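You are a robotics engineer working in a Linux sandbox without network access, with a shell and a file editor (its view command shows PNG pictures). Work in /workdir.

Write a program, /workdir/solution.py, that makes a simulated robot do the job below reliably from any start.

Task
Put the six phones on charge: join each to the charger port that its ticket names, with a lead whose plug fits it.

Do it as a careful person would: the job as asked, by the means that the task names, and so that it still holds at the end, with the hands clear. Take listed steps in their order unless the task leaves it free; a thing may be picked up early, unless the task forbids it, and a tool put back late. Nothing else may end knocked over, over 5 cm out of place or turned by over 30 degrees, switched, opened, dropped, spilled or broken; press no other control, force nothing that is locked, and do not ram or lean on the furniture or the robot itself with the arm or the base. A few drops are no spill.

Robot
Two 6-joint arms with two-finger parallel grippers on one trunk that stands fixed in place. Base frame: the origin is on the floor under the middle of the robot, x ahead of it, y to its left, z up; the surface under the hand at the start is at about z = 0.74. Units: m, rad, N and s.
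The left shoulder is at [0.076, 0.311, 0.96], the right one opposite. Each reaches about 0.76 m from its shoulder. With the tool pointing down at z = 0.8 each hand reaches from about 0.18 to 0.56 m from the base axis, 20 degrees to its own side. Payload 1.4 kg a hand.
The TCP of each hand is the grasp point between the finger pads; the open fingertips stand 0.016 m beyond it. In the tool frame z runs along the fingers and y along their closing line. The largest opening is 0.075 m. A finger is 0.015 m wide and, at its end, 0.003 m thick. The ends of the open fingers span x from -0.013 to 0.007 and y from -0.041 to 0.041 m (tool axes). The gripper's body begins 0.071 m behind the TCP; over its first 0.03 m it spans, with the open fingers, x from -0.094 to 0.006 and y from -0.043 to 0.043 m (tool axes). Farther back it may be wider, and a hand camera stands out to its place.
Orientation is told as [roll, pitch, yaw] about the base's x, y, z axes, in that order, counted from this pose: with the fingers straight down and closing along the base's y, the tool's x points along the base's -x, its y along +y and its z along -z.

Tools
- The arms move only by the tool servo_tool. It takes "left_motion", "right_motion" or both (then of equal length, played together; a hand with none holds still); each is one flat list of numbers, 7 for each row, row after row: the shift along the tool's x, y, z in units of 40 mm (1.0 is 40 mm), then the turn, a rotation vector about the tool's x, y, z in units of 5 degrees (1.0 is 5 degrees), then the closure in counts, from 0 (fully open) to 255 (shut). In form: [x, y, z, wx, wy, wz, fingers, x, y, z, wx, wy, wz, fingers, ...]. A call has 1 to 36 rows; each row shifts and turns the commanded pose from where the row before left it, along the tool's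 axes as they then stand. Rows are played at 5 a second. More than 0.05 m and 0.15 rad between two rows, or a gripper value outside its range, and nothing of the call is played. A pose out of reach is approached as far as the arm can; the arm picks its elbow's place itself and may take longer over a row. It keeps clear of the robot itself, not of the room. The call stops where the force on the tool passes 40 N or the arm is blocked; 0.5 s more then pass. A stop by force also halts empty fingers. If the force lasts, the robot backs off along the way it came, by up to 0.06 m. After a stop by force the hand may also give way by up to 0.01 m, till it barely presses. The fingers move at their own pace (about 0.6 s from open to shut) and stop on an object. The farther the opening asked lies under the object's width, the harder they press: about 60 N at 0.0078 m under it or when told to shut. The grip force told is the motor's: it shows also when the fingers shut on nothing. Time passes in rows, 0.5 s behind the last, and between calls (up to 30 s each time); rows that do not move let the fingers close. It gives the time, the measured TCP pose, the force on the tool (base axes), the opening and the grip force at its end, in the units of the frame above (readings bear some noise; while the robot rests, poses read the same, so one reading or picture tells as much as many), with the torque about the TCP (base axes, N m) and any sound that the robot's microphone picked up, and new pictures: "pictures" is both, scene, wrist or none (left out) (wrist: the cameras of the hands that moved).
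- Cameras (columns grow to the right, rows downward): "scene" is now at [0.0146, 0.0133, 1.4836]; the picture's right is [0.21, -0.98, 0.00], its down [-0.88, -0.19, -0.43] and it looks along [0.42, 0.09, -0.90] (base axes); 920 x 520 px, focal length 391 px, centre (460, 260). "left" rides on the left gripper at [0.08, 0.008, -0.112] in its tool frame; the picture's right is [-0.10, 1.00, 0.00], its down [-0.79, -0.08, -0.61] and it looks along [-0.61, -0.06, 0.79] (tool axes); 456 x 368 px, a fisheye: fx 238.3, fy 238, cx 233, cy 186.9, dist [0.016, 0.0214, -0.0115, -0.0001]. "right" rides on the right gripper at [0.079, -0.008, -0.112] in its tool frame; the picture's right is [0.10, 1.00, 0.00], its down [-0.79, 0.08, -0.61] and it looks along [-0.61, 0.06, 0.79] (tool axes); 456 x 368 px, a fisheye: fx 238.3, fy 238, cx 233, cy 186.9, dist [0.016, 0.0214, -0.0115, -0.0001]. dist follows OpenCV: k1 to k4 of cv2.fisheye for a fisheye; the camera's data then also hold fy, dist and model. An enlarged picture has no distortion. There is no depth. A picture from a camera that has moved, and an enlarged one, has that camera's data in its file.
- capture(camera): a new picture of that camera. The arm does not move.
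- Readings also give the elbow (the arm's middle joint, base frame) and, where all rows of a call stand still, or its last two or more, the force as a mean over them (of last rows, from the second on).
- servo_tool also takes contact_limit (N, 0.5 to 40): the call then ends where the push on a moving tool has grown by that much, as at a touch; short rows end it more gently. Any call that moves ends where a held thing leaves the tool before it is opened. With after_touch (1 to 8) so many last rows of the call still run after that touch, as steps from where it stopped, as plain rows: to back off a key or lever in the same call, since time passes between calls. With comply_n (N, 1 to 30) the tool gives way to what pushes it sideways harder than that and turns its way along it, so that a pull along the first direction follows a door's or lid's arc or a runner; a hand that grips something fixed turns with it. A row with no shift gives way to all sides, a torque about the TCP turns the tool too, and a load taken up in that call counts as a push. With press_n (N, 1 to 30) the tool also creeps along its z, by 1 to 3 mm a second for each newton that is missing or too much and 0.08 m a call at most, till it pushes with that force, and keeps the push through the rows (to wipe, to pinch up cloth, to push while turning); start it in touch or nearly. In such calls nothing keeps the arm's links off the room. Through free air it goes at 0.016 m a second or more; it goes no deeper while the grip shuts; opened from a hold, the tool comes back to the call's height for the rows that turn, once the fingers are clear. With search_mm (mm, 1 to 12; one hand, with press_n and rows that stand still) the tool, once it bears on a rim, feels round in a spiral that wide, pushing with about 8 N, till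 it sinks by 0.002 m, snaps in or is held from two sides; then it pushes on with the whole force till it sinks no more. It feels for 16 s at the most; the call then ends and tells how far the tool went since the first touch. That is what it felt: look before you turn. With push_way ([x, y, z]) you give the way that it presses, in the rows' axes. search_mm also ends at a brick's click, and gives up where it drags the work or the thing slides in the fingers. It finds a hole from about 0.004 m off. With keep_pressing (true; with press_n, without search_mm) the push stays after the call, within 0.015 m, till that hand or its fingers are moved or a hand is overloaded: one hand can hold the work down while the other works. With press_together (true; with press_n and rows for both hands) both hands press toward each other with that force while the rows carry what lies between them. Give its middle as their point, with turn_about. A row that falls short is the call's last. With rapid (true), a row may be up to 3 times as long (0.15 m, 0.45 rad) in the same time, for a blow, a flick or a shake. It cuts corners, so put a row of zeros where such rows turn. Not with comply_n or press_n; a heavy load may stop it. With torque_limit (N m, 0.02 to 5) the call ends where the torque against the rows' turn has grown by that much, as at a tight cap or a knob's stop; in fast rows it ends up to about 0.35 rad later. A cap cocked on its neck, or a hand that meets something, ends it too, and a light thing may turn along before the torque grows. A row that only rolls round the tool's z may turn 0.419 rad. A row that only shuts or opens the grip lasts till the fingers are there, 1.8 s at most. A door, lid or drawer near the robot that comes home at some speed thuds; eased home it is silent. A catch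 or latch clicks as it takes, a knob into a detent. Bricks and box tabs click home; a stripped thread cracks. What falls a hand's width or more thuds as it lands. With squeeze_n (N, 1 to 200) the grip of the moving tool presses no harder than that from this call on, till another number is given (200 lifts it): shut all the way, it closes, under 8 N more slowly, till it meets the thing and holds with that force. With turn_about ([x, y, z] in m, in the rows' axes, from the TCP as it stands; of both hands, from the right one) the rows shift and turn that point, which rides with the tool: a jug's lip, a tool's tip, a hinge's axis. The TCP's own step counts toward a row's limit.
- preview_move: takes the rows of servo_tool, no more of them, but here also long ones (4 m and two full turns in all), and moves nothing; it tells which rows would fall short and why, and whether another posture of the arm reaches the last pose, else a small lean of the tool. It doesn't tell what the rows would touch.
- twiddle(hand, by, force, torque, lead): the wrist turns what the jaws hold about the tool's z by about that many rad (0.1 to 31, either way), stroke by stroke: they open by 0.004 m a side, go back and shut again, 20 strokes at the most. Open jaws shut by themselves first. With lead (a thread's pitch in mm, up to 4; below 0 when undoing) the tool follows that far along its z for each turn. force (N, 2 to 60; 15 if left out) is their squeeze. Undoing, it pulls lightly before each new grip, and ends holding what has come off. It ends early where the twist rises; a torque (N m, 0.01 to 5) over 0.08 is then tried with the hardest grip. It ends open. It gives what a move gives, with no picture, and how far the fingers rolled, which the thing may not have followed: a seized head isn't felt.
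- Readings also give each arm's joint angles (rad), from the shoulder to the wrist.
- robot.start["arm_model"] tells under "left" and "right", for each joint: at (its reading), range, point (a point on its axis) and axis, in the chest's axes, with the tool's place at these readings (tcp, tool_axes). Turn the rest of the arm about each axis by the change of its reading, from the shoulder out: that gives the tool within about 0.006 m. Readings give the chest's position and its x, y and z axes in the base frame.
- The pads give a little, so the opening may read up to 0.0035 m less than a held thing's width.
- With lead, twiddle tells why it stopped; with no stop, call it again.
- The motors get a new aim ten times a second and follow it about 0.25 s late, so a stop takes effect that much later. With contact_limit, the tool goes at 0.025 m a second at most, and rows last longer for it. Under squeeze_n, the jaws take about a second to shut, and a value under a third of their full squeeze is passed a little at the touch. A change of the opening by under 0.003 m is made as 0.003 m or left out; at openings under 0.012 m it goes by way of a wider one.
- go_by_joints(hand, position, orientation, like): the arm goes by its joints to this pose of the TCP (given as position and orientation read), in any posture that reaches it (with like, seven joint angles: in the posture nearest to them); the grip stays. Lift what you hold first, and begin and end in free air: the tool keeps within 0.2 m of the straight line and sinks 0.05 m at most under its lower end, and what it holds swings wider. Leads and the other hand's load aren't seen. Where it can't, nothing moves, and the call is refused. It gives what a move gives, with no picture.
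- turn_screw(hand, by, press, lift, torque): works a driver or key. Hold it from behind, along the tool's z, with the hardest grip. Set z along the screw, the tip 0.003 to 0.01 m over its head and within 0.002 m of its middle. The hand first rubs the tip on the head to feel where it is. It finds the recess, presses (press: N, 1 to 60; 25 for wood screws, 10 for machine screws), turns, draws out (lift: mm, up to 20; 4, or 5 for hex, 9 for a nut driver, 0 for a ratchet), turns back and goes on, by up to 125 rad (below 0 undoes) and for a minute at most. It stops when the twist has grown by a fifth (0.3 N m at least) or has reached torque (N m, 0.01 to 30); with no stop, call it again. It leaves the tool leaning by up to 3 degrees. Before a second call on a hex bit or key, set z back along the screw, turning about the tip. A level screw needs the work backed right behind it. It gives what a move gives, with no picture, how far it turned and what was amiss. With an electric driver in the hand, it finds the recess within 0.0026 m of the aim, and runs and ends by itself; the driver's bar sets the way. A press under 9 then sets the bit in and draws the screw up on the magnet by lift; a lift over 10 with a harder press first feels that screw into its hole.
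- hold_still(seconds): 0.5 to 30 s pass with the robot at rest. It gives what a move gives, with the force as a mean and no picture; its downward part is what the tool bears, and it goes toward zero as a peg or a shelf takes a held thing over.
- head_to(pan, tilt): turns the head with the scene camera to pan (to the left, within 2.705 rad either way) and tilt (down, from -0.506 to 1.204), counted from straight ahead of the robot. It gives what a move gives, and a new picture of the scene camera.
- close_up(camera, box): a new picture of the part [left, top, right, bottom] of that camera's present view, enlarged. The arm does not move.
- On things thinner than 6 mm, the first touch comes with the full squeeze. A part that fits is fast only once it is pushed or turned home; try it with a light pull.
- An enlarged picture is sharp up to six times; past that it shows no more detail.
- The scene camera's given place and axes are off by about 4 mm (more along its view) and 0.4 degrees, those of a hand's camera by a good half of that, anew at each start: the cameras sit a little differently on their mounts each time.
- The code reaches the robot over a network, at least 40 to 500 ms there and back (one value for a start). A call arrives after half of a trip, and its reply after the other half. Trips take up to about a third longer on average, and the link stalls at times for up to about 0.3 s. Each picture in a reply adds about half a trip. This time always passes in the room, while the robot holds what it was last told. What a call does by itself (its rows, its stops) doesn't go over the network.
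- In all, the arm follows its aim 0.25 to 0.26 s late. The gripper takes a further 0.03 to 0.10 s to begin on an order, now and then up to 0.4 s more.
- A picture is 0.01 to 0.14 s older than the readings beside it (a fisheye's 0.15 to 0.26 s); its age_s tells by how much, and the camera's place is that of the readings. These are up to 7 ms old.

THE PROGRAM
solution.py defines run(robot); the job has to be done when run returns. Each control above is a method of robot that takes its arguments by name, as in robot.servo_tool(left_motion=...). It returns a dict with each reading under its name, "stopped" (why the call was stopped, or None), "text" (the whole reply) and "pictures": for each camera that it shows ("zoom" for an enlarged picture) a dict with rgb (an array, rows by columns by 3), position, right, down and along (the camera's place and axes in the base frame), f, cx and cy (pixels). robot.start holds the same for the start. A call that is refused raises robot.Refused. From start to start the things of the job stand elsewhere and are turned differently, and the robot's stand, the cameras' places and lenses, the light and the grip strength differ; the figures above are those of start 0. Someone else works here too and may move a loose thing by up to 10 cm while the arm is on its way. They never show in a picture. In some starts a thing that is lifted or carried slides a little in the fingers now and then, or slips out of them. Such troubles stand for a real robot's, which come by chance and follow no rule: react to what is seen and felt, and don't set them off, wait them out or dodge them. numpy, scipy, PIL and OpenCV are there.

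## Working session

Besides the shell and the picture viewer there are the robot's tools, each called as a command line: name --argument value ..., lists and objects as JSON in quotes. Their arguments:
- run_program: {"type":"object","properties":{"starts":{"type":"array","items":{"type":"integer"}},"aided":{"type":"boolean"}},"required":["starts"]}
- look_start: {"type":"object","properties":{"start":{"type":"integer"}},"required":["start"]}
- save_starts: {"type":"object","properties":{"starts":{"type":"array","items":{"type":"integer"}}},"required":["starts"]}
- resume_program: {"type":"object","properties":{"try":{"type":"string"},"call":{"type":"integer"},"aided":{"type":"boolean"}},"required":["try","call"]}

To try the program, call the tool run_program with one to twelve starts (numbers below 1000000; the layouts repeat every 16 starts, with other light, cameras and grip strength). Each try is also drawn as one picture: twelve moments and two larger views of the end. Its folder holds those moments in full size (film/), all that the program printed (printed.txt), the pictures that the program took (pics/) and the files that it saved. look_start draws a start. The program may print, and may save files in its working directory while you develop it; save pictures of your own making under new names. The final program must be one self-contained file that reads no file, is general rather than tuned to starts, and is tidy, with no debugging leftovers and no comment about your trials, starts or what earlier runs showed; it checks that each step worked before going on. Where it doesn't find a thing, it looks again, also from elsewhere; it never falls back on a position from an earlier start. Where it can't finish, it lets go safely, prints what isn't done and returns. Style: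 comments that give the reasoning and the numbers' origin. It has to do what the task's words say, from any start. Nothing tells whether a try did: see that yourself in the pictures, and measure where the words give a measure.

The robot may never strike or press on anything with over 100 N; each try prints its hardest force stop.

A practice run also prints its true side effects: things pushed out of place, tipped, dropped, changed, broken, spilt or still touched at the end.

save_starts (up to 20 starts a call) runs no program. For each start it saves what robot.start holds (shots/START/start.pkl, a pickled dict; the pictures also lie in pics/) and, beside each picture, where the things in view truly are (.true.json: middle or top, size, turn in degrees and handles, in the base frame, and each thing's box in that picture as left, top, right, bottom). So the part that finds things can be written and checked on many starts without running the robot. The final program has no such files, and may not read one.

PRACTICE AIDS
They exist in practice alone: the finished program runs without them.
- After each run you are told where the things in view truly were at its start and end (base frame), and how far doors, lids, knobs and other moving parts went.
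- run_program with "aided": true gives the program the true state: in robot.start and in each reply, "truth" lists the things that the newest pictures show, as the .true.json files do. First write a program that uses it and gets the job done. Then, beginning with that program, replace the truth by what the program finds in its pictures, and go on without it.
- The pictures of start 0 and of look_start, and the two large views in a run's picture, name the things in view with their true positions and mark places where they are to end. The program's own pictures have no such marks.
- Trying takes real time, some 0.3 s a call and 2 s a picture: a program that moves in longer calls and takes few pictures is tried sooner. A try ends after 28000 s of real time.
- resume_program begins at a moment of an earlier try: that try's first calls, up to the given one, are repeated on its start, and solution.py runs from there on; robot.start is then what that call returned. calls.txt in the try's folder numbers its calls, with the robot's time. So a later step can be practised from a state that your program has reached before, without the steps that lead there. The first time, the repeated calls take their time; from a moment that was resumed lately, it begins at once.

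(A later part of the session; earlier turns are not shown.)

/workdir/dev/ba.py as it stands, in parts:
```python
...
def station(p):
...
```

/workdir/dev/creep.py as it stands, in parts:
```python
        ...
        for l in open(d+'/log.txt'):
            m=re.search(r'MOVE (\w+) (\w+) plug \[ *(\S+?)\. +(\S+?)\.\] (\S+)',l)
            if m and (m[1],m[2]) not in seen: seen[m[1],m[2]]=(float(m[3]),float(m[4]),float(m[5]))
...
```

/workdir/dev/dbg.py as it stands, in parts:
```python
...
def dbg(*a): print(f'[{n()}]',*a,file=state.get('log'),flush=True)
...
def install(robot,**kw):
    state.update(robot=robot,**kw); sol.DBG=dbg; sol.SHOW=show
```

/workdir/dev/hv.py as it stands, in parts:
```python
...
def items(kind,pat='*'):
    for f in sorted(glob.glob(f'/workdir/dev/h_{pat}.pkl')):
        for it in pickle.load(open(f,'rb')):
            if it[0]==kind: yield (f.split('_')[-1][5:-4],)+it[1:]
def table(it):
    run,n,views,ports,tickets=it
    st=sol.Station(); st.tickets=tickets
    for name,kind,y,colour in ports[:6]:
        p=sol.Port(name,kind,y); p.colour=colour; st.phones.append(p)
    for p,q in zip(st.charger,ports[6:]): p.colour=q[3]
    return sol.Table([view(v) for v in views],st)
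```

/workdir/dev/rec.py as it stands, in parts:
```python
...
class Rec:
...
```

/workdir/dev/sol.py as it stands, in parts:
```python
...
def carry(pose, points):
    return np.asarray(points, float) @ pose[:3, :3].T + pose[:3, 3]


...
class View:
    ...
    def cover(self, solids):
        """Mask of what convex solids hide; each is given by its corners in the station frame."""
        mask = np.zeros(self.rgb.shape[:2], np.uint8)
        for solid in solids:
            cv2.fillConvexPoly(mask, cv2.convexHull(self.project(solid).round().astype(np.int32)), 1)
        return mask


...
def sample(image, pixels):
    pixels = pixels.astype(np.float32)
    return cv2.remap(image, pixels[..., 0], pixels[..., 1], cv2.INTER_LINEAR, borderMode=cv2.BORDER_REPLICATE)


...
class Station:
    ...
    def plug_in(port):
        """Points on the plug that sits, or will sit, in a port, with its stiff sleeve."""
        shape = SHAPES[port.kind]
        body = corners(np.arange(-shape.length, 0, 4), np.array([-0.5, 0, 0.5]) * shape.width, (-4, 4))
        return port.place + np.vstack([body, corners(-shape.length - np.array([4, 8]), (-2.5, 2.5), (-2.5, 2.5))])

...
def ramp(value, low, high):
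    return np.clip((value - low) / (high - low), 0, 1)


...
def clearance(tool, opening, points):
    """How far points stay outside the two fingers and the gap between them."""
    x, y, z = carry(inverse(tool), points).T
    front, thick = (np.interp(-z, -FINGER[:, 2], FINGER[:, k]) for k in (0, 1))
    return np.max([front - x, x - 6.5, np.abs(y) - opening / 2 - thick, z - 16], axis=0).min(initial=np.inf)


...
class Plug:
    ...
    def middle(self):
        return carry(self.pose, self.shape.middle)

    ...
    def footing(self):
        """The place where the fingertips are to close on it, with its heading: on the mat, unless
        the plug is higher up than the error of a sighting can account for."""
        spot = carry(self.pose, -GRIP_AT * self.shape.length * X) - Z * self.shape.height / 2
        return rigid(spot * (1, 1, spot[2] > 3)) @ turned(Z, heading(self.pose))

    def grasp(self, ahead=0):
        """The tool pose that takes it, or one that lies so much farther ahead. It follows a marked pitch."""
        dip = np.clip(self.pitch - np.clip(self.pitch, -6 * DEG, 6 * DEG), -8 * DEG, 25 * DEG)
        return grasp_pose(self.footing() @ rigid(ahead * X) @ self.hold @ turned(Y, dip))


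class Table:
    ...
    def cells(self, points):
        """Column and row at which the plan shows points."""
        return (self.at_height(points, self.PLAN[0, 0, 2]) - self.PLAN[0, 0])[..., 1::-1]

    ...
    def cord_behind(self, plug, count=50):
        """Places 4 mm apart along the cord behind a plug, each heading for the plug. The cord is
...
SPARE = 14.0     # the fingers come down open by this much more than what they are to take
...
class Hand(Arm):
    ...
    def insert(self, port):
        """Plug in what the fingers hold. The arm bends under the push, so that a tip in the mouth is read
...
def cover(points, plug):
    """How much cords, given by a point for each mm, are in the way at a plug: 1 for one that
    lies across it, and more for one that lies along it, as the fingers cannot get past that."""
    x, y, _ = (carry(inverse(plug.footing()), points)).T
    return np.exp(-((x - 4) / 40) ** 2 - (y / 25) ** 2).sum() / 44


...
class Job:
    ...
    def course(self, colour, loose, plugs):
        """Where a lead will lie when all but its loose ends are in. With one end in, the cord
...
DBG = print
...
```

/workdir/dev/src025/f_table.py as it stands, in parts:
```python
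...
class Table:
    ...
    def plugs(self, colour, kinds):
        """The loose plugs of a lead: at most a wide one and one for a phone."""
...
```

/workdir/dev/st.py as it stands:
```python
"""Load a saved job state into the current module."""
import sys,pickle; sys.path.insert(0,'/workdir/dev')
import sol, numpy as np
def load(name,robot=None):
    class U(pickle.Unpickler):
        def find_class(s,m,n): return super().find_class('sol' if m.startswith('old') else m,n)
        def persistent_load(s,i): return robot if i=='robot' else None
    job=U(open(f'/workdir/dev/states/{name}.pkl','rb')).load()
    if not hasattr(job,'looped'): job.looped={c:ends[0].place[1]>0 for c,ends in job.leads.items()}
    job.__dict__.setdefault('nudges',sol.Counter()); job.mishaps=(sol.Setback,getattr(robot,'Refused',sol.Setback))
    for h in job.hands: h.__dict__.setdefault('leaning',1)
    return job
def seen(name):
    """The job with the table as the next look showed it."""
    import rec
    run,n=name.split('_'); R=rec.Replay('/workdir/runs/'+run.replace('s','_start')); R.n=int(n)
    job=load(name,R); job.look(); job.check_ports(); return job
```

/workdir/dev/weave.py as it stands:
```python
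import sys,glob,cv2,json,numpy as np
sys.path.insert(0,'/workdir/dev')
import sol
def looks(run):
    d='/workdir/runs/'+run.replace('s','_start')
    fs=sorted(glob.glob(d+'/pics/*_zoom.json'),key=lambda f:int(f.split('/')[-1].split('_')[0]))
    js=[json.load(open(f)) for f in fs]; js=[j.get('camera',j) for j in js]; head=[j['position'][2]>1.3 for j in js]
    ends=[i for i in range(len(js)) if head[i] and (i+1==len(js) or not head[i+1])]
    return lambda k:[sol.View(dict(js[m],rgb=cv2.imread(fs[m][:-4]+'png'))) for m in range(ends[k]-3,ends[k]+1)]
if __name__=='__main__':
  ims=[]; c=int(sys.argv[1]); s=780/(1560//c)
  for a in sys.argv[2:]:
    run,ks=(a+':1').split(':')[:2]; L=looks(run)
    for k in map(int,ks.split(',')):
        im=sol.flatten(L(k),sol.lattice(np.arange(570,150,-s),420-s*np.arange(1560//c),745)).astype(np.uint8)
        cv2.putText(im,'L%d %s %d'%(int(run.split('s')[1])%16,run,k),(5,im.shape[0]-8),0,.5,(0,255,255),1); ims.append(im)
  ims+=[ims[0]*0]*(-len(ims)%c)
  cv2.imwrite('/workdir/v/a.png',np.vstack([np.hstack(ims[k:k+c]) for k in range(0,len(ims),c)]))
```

```bash
cd /workdir && python3 dev/weave.py 3 059s240 059s241 059s242 059s244 059s245 059s248 059s249 059s250 059s251 054s173 && cat dev/wrapper.py && cat dev/dbg.py | head -40; ls dev/states | wc -l
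```

```text
import sys,time; sys.path.insert(0,'/workdir/dev')
import sol
from rec import Rec
import dbg
def run(robot):
    robot=Rec(robot); dbg.install(robot,log=open('log.txt','w')); t0=time.time()
    sol.run(robot)
    print('T %.0f'%(time.time()-t0))
"""Overlays and logs (development only)."""
import sol, cv2, numpy as np, os
from sol import *
np.set_printoptions(precision=2,suppress=True,linewidth=200)
state=dict(robot=None,dir='ov',save=True,verbose=True)
def n(): return getattr(state['robot'],'n',0)
def dbg(*a): print(f'[{n()}]',*a,file=state.get('log'),flush=True)
def save(tag,im,flip):
    if not state['save']: return
    os.makedirs(state['dir'],exist_ok=True)
    im=im.clip(0,255).astype(np.uint8)
    if flip: im=im[::-1,::-1]
    k=0
    while os.path.exists(f"{state['dir']}/{n():04d}{'abcdefghijklmnopqrstuvwxyz'[k%26]*(1+k//26)}_{tag}.jpg"): k+=1
    cv2.imwrite(f"{state['dir']}/{n():04d}{'abcdefghijklmnopqrstuvwxyz'[k%26]*(1+k//26)}_{tag}.jpg",im[...,::-1],[cv2.IMWRITE_JPEG_QUALITY,93,cv2.IMWRITE_JPEG_SAMPLING_FACTOR,cv2.IMWRITE_JPEG_SAMPLING_FACTOR_444])
def dots(im,uv,col,r=1.0):
    for u,v in uv:
        if abs(u)<5000 and abs(v)<5000: cv2.circle(im,(int(round(u*8)),int(round(v*8))),int(r*8),col,-1,cv2.LINE_AA,3)
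def show(tag,*a):
    if tag=='locate':
        arm,view,station,hidden,before,doubt,count,share=a
        tp=arm.pose[:3,3]; d=view.pose@inverse(before); S=np.c_[np.eye(3),np.cross(tp,np.eye(3))]
        if state['verbose']: dbg('locate',arm.side,'at',tp.round(0),'n',count,'share %.2f'%share,'d',carry(d,tp)-tp,as_six(d)[3:]/DEG,'sig',np.sqrt(np.diag(S@doubt@S.T)))
        im=view.rgb.clip(0,255).astype(np.uint8); m=view.cover(arm.fingers()+list(hidden))
        cv2.drawContours(im,cv2.findContours(m,cv2.RETR_LIST,cv2.CHAIN_APPROX_NONE)[0],-1,(0,200,255),1)
        dots(im,view.project(station.edges()[:,:3]),(255,0,255)); save('loc',im,True)
    elif tag=='plug':
        view,pose,pts,agree=a
        if view.size[0]>500 and not state.get('scene'): return
        im=view.rgb.clip(0,255).astype(np.uint8); uv=view.project(carry(pose,pts))
        if len(pts): dots(im,uv[agree],(0,255,0),.7); dots(im,uv[~agree],(255,0,0),.7)
        save('plug',im,view.size[0]<500)
    elif tag in('held','seen'):
        view,pose,plug=a; im=view.rgb.clip(0,255).astype(np.uint8)
        for solid in (plug.shape.body,plug.shape.metal): dots(im,view.project(carry(pose,silhouette(view,inverse(view.pose)@pose,solid)[0][::2])),(0,255,0),.7)
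        dots(im,view.project(carry(pose,plug.shape.creases[:16:2,:3])),(255,255,0),.7); save(tag,im,True)
    elif tag=='image': save(a[0],a[1],False)
def install(robot,**kw):
    state.update(robot=robot,**kw); sol.DBG=dbg; sol.SHOW=show
905
```

View /workdir/v/a.png

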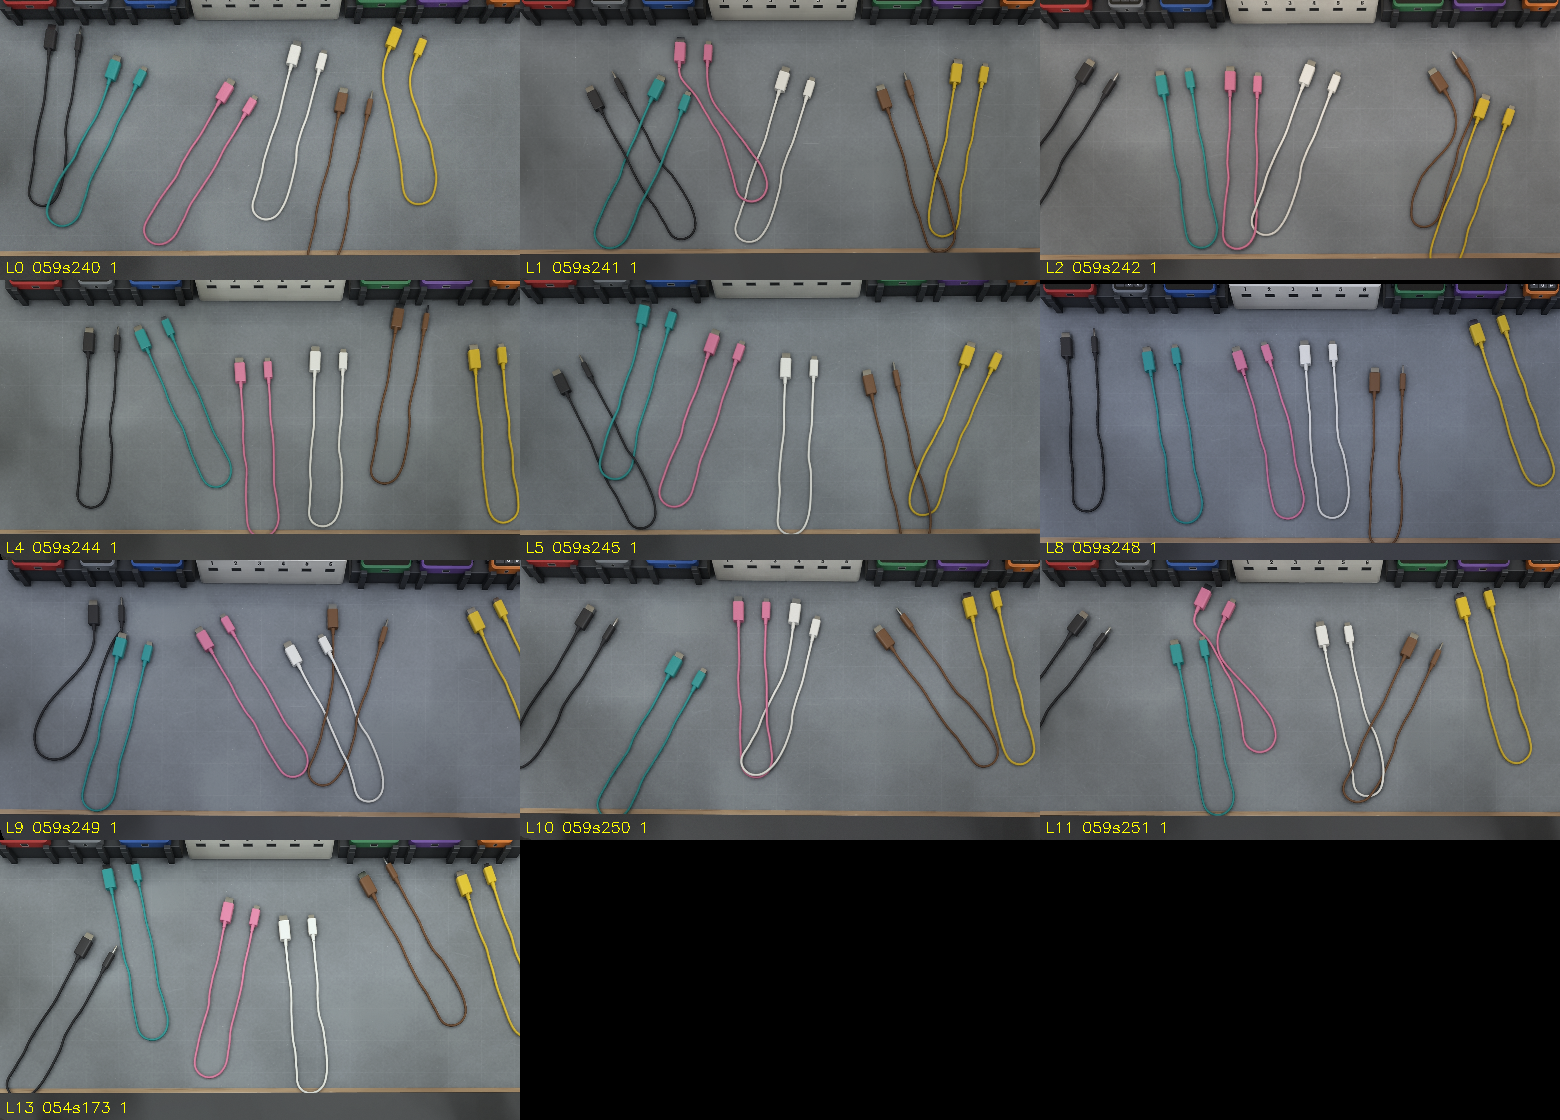

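```bash
cd /workdir && cat > dev/feat.py <<'E'
import sys,glob,re,pickle,collections; sys.path.insert(0,'/workdir/dev')
from sol import *
from scipy.spatial import cKDTree
import st
def code(p):
    t={'black':'k','brown':'b'}.get(p.colour,p.colour[0]); return t.upper() if p.kind=='wide' else t
def runs(lo=35):
    out=[]
    for f in sorted(glob.glob('/workdir/runs/*/log.txt')):
        r,s=re.search(r'(\d+)_start(\d+)',f).groups()
        if int(r)<lo: continue
        seq=''
        for l in open(f):
            m=re.search(r'MOVE (\w+) (\w+)',l)
            if m and 'reseat' not in l:
                t={'black':'k','brown':'b'}.get(m[1],m[1][0]); seq+=t.upper() if m[2]=='wide' else t
        if len(set(seq))==12: out.append((r,int(s),seq))
    return out+[('059',246,'pkKKtTTTTWWPTWWWBb'+'YyWWWwwwwwwwwww'),('059',247,'WwYytPPTTpppppp'+'Kk'+'BBBBBBBBbbbbbbbbbbbb')]
class Model:
    def __init__(s,job,plugs):
        s.job,s.plugs=job,plugs; t=job.table
        s.by={code(p):port for port,p in plugs.items()}
        solids={port:job.head.station.plug_in(port) for port in plugs}
        s.above={port:{o for o in plugs if o is not port and clearance(p.grasp(),p.shape.width+SPARE,solids[o])<3} for port,p in plugs.items()}
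        s.near={port:float(ramp(p.middle[0],-100,-30)) for port,p in plugs.items()}
        s.line,s.sway,s.top={}, {}, {}
        for port,p in plugs.items():
            places=t.cord_behind(p,60) or [p.footing()]
            line=np.array([carry(q,[(2,0,2),(0,0,2)]) for q in places]).reshape(-1,3); tang=np.repeat([q[:3,0] for q in places],2,0)
            arc=2.*np.arange(len(line)); shift=port.place-p.middle
            lat=np.abs(np.cross(tang,shift)[:,2])*(1-arc/280)
            s.line[port]=line; s.sway[port]=np.minimum(lat+30*ramp(arc,150,50),100)/60
            s.top[port]={c:sample(m,t.cells(line)[None])[0]>.7 for c,m in t.masks.items() if c!=p.colour}
        s.course=cache(lambda colour,loose: job.course(colour,loose,plugs))
        s.parts=cache(s.parts); s.drag=cache(s.drag)
    def parts(s,colour,loose,port):
        p=s.plugs[port]; pts=s.course(colour,loose); now=pts is s.job.table.cords[colour]
        if colour==p.colour: return np.array([0,0,0 if now else cover(pts,p),not now,0,0])
        if now: return np.array([0,cover(pts,p),0,0,0,0])
        d=cKDTree(pts[:,:2]).query(s.line[port][:,:2])[0]
        wrap=(s.sway[port]*np.exp(-(d/12)**2)).sum()/11
        return np.array([cover(pts,p),0,0,0,min(wrap,2.5),len(loose)==1])
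    def drag(s,port,victim):
        v=s.plugs[victim]
        if v.colour==s.plugs[port].colour: return 0.
        on=s.top[port][v.colour]
        return float((on*s.sway[port]*ramp(np.linalg.norm(s.line[port]-v.middle,axis=1),280,60)).sum()/2.5)
    NAMES='cp cp2 cp*near c0 cown second second*near near wrap half drag drag*near drag2 late*drag above'.split()
    def features(s,order):
        todo=frozenset(s.plugs); F={}; got=collections.Counter(); late=collections.Counter()
        for ch in order:
            port=s.by[ch]; n=s.near[port]
            cp,c0,cown,second,wrap,half=sum(s.parts(c,todo&set(e),port) for c,e in s.job.leads.items())
            d=min(got[port],3)
            F[ch]=[cp,cp*cp,cp*n,c0,cown,second,second*n,n,wrap,half,d,d*n,d*d,d*(12-len(todo))/12,bool(s.above[port]-todo)]
            todo-={port}
            for v in todo: got[v]+=s.drag(port,v)
        return F
def models():
    out={}
    for k in range(16):
        job=st.load('first%d'%k); out[k]=Model(job,job.plugs)
    return out
if __name__=='__main__':
    from scipy.optimize import nnls
    M=models(); A=[];y=[];tags=[]
    for r,s,seq in runs():
        order=''.join(sorted(set(seq),key=seq.rindex if 0 else seq.index)); F=M[s%16].features(order)
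        for ch in order: A.append(F[ch]); y.append(np.log2(seq.count(ch))); tags.append((s%16,order,ch))
    A,y=np.array(A,float),np.array(y); cnt=collections.Counter(tags); w=np.array([cnt[t]**-.25 for t in tags])
    print(len(y),len({t[:2] for t in tags}))
    x,res=nnls(A*w[:,None],y*w); print({n:round(v,2) for n,v in zip(Model.NAMES,x.tolist())}); print('R2',1-res**2/np.sum(((y-y.mean())*w)**2))
    print({n:round(float(np.corrcoef(A[:,i],y)[0,1]),2) for i,n in enumerate(Model.NAMES) if A[:,i].std()})
    g=collections.defaultdict(list)
    for t,a,v in zip(tags,A,y): g[t].append((v,a))
    bad=sorted(g,key=lambda t:-(np.mean([v for v,_ in g[t]])-g[t][0][1]@x))[:22]
    for t in bad: a=g[t][0][1]; print(t,len(g[t]),'y %.1f pred %.1f'%(np.mean([v for v,_ in g[t]]),a@x),' '.join('%s %.1f'%(n,v) for n,v in zip(Model.NAMES,a) if v>.15 and n in 'cp c0 cown second near wrap drag'.split()))
E
time python3 dev/feat.py
```

```text
1152 56
{'cp': 0.12, 'cp2': 0.0, 'cp*near': 0.08, 'c0': 0.08, 'cown': 0.03, 'second': 0.05, 'second*near': 0.0, 'near': 0.01, 'wrap': 0.07, 'half': 0.03, 'drag': 0.0, 'drag*near': 0.0, 'drag2': 0.0, 'late*drag': 0.5, 'above': 0.0}
R2 0.19785928254760166
{'cp': 0.29, 'cp2': 0.24, 'cp*near': 0.1, 'c0': -0.02, 'cown': 0.02, 'second': 0.11, 'second*near': -0.03, 'near': -0.11, 'wrap': 0.22, 'half': -0.03, 'drag': 0.36, 'drag*near': 0.06, 'drag2': 0.33, 'late*drag': 0.39}
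(4, 'PtTpKkWBwYby', 'k') 1 y 4.3 pred 0.2 cp 0.3 second 1.0 near 0.5 wrap 1.0
(7, 'wTkPtWpyYbKB', 'W') 1 y 4.3 pred 0.3 second 1.0 near 0.2 drag 0.9
(7, 'kTtYybwWBPKp', 'w') 1 y 4.3 pred 0.3 cp 0.5 drag 0.9
(7, 'kTtYybwWBPKp', 'W') 1 y 4.3 pred 0.4 second 1.0 near 0.2 drag 0.9
(14, 'PpTtwWybYBKk', 'k') 1 y 4.3 pred 0.4 cp 0.3 second 1.0 drag 0.8
(5, 'TtkKPpwWYybB', 't') 1 y 3.8 pred 0.1 second 1.0 near 0.9
(9, 'YyBbPpwWTtKk', 'B') 1 y 3.8 pred 0.3 cp 0.5 c0 0.6 near 0.6 wrap 2.5
(6, 'pkKtTWPBbYyw', 'W') 1 y 3.0 pred 0.1 near 0.7
(6, 'pkKtTWPBbYyw', 'w') 1 y 3.3 pred 0.5 cp 1.2 second 1.0 near 0.5 wrap 2.5 drag 0.2
(7, 'WwYytPTpKkBb', 'b') 1 y 3.6 pred 1.3 cp 0.5 second 1.0 wrap 2.1 drag 2.4
(7, 'WTktwPpKYyBb', 'y') 2 y 2.2 pred 0.1 second 1.0
(7, 'WTktwPpKYyBb', 'B') 2 y 3.0 pred 1.3 cp 0.7 wrap 2.2 drag 2.5
(7, 'WwYytPTpKkBb', 'B') 1 y 3.0 pred 1.3 cp 0.7 wrap 2.2 drag 2.5
(6, 'pkKtTWPBbYyw', 'T') 1 y 2.3 pred 0.6 cp 1.5 second 1.0 near 0.6 wrap 4.3
(7, 'wtPWpTYKkbyB', 'B') 1 y 3.0 pred 1.4 cp 0.7 second 1.0 wrap 2.2 drag 2.5
(7, 'WwkKtTYybBPp', 'b') 1 y 2.6 pred 1.0 cp 0.5 wrap 2.1 drag 2.4
(15, 'wpPWBYbyTKkt', 't') 4 y 1.8 pred 0.3 cp 1.3 second 1.0 wrap 0.7
(12, 'PpTtwWBbYykK', 'w') 1 y 1.6 pred 0.0 near 1.0
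(7, 'WwYytPTpKkBb', 'p') 1 y 2.6 pred 1.0 cp 1.4 second 1.0 drag 2.7
(1, 'tTPpWwYybBKk', 'k') 1 y 2.0 pred 0.4 cp 1.4 second 1.0 wrap 0.8 drag 0.4
(12, 'PtpkTKWwbBYy', 'W') 1 y 1.6 pred 0.0 cp 0.2 near 0.9
(7, 'WwkKtTYybBPp', 'K') 1 y 1.6 pred 0.1 second 1.0
real	0m3.239s
user	0m2.979s
sys	0m0.284s
```

```bash
cd /workdir && cat > dev/order3.py <<'E'
import sys; sys.path.insert(0,'/workdir/dev')
from feat import *
def planner(m,wd,ww,late=0):
    @cache
    def parts(port,todo):
        cp,c0,cown,second,wrap,half=sum(m.parts(c,todo&set(e),port) for c,e in m.job.leads.items()); n=m.near[port]
        cov=cp+c0+cown
        drag=sum(m.drag(port,v)*(1+.5*m.near[v]) for v in todo if v is not port)
        return np.array([cov*(1+cov)/2*(1+n),drag*(1+late*(12-len(todo))/12),wrap,.5*second*n+.1*half+10*bool(m.above[port]-todo)])
    W=np.array([1,wd,ww,1])
    @cache
    def least(todo): return min((parts(port,todo)@W+least(todo-{port}) for port in todo),default=0)
    def show(order=None):
        todo=frozenset(m.plugs); s=''; tot=np.zeros(4)
        for k in range(12):
            port=m.by[order[k]] if order else min(todo,key=lambda port:1.01*parts(port,todo)@W+least(todo-{port}))
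            p=parts(port,todo); tot+=p; s+=code(m.plugs[port])+'!'*int(p[1]>.7)+'#'*int(p[0]>.8)+'@'*int(p[2]>1.2); todo-={port}
        return '%-19s%4.1f%4.1f%5.1f'%(s,*tot[:3])
    return show
if __name__=='__main__':
    M=models()
    for k in range(16): print('%2d'%k,' | '.join(planner(M[k],a,b)() for a,b in ((.5,0),(1,.3),(2,.5),(1,1))),flush=True)
E
time python3 dev/order3.py
```

```text
 0 pWBYw@byPKTtk       2.2 0.0  4.2 | pWBYw@byPKTtk       2.2 0.0  4.2 | pWBYw@bPyKTtk       2.2 0.0  4.2 | pWBYw@bPyKtkT#      2.8 0.2  3.3
 1 W!wYyPptk!T@KB@b@   2.2 2.9  6.7 | wPWptT!Kk#BYyb@     3.4 1.3  3.1 | wPWptT!Kk#BYyb@     3.4 1.3  3.1 | wPWpBYyb@T!k!tK     2.2 2.8  2.3
 2 wpWPKtTkbYBy        1.3 0.2  1.6 | wpWPktTK#BYby       1.4 0.2  0.0 | wpWPktTK#BYby       1.4 0.2  0.0 | wpWPktTK#BYby       1.4 0.2  0.0
 3 TktwpP!BW@KYyb@     1.5 1.6  6.9 | TktwpP!BW@KYyb@     1.5 1.6  6.9 | TktwpP!BW@KYyb@     1.5 1.6  6.9 | Tktp!W!BwbPKY#y#    3.0 2.9  0.5
 4 tPpKTkWBwYby        1.4 0.0  1.4 | tPpKTkWBwYby        1.4 0.0  1.4 | tPpKTkWBwYby        1.4 0.0  1.4 | tPpKTkWBwYby        1.4 0.0  1.4
 5 tpWBwPTYyb@Kk       0.9 0.5  2.6 | tpWBwPTYyb@Kk       0.9 0.5  2.6 | tpWBwPTYyb@Kk       0.9 0.5  2.6 | tpWBwPTYbyKk        1.4 0.9  0.1
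 6 Tp#@WBwP@Yyb@kKt#@  2.9 0.8 11.7 | ktTp#WBwP#K#Yby     4.4 0.8  0.5 | ktTp#WBwP#K#Yby     4.4 0.8  0.5 | ktTp#WBwP#K#Yby     4.4 0.8  0.5
 7 WB!w@yb!@Y@TP!p#@Kkt#@ 3.4 4.0 12.9 | Wwyb!@BY@TP!p#@kt#@K 3.9 3.7  9.9 | WwyBb!@Y@TP!p#@kt#@K 3.9 3.7  9.9 | WwkTP!t!p#KB!Y!yb@  3.3 8.0  2.1
 8 pWBwPYyb@TktK       1.5 0.0  2.5 | pWBwPYyb@TktK       1.5 0.0  2.5 | pWBwPYyb@TktK       1.5 0.0  2.5 | pWBwPYyb@TktK       1.5 0.0  2.5
 9 pW!B!w!PyYb@tK@Tk   1.0 4.5  6.8 | pybw!WB@PY#KTtk     2.2 2.4  3.9 | pybw!WB@PY#KTtk     2.2 2.4  3.9 | ybw!B!Y#pWPKTtk     2.9 3.8  1.4
10 wpP!W@KtkTYyb#@B#@  3.4 0.9  6.7 | wpP!W@KtkTYB#yb#@   3.4 0.9  5.3 | wpP!W@KtkTYB#yb#@   3.4 0.9  5.3 | wpP!W@KTkt#YB#yb#@  3.9 0.9  4.3
11 WBwbY@yPpTKt@k      1.6 0.8  4.2 | WBwYbyPpTktK        1.6 0.8  1.6 | WBwYbyPpTktK        1.6 0.8  1.6 | WBwYbyPpTktK        1.6 0.8  1.6
12 PtpkTK#WB!wbY@y     1.9 1.9  3.6 | PtpkTK#WwbB#Y@y     2.8 0.5  4.0 | PtpKTk#WwB#Yyb@     3.6 0.1  3.0 | PpTkt#K#WwB#Yyb@    4.3 0.4  1.8
13 tPTWpyb@B@w#@Y#@Kk  3.8 0.0  7.0 | tPTWpByb@w#@Y#@Kk   3.8 0.0  5.4 | tPTWpByb@w#@Y#@Kk   3.8 0.0  5.4 | tPTWpByb@w#@Y#@Kk   3.8 0.0  5.4
14 PWwp@ybY@B@Tt!Kk    1.3 1.5  7.1 | PWpwTt!KkBYby       1.7 1.5  0.0 | PWpwTt!KkBYby       1.7 1.5  0.0 | PWpwTt!KkBYby       1.7 1.5  0.0
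15 wp!WPBYbyKTtk#      1.7 1.5  0.9 | wp!WPBYbyKTtk#      1.7 1.5  0.9 | wp!WPBYbyKtkT#      2.0 1.5  0.0 | wp!WPBYbyKtkT#      2.0 1.5  0.0
real	0m25.192s
user	0m24.792s
sys	0m0.193s
```

```bash
cd /workdir && python3 - <<'E'
import sys,pickle; sys.path.insert(0,'dev')
from feat import *
pickle.dump({k:{code(p):p.middle[:2] for p in st.load('first%d'%k).plugs.values()} for k in range(16)},open('dev/layouts.pkl','wb'))
E
cat > dev/forced.py <<'E'
import sys,time,os,pickle; sys.path.insert(0,'/workdir/dev')
import sol, numpy as np
from rec import Rec
import dbg
def code(p):
    t={'black':'k','brown':'b'}.get(p.colour,p.colour[0]); return t.upper() if p.kind=='wide' else t
order=[]
def next_port(self,plugs):
    if not order:
        L=pickle.load(open('/workdir/dev/layouts.pkl','rb'))
        k=min(L,key=lambda k:np.median([np.linalg.norm(p.middle[:2]-L[k][code(p)]) for p in plugs.values() if code(p) in L[k]]))
        for l in open('/workdir/dev/orders.txt'):
            if int(l.split()[0])==k:
                try: os.mkdir('/workdir/dev/taken/'+l.strip().replace(' ','_'))
                except FileExistsError: continue
                order.extend(l.split()[1]); break
        sol.DBG('ORDER',k,''.join(order))
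    return min(plugs,key=lambda port:order.index(code(plugs[port])))
def run(robot):
    robot=Rec(robot); dbg.install(robot,log=open('log.txt','w')); sol.TRIES=5; sol.Job.next_port=next_port
    sol.run(robot)
E
cat > dev/orders.txt <<'E'
7 WTktwPpKBbyY
7 WwyBbYTktPpK
7 WBwybYTPpKkt
7 WwbBYyTktPpK
6 ktTpWBwPKYby
6 WBwpPTkKtYby
6 TpWBwPYybkKt
15 wpWPBYbyKTtk
15 wWPTkKtpBYby
15 wpWPBYbyKtkT
3 TktwpPBWKYyb
3 TktpWBwbPKYy
E
rm -rf dev/taken; mkdir dev/taken; cp dev/forced.py solution.py
```

```text
(no output)
```

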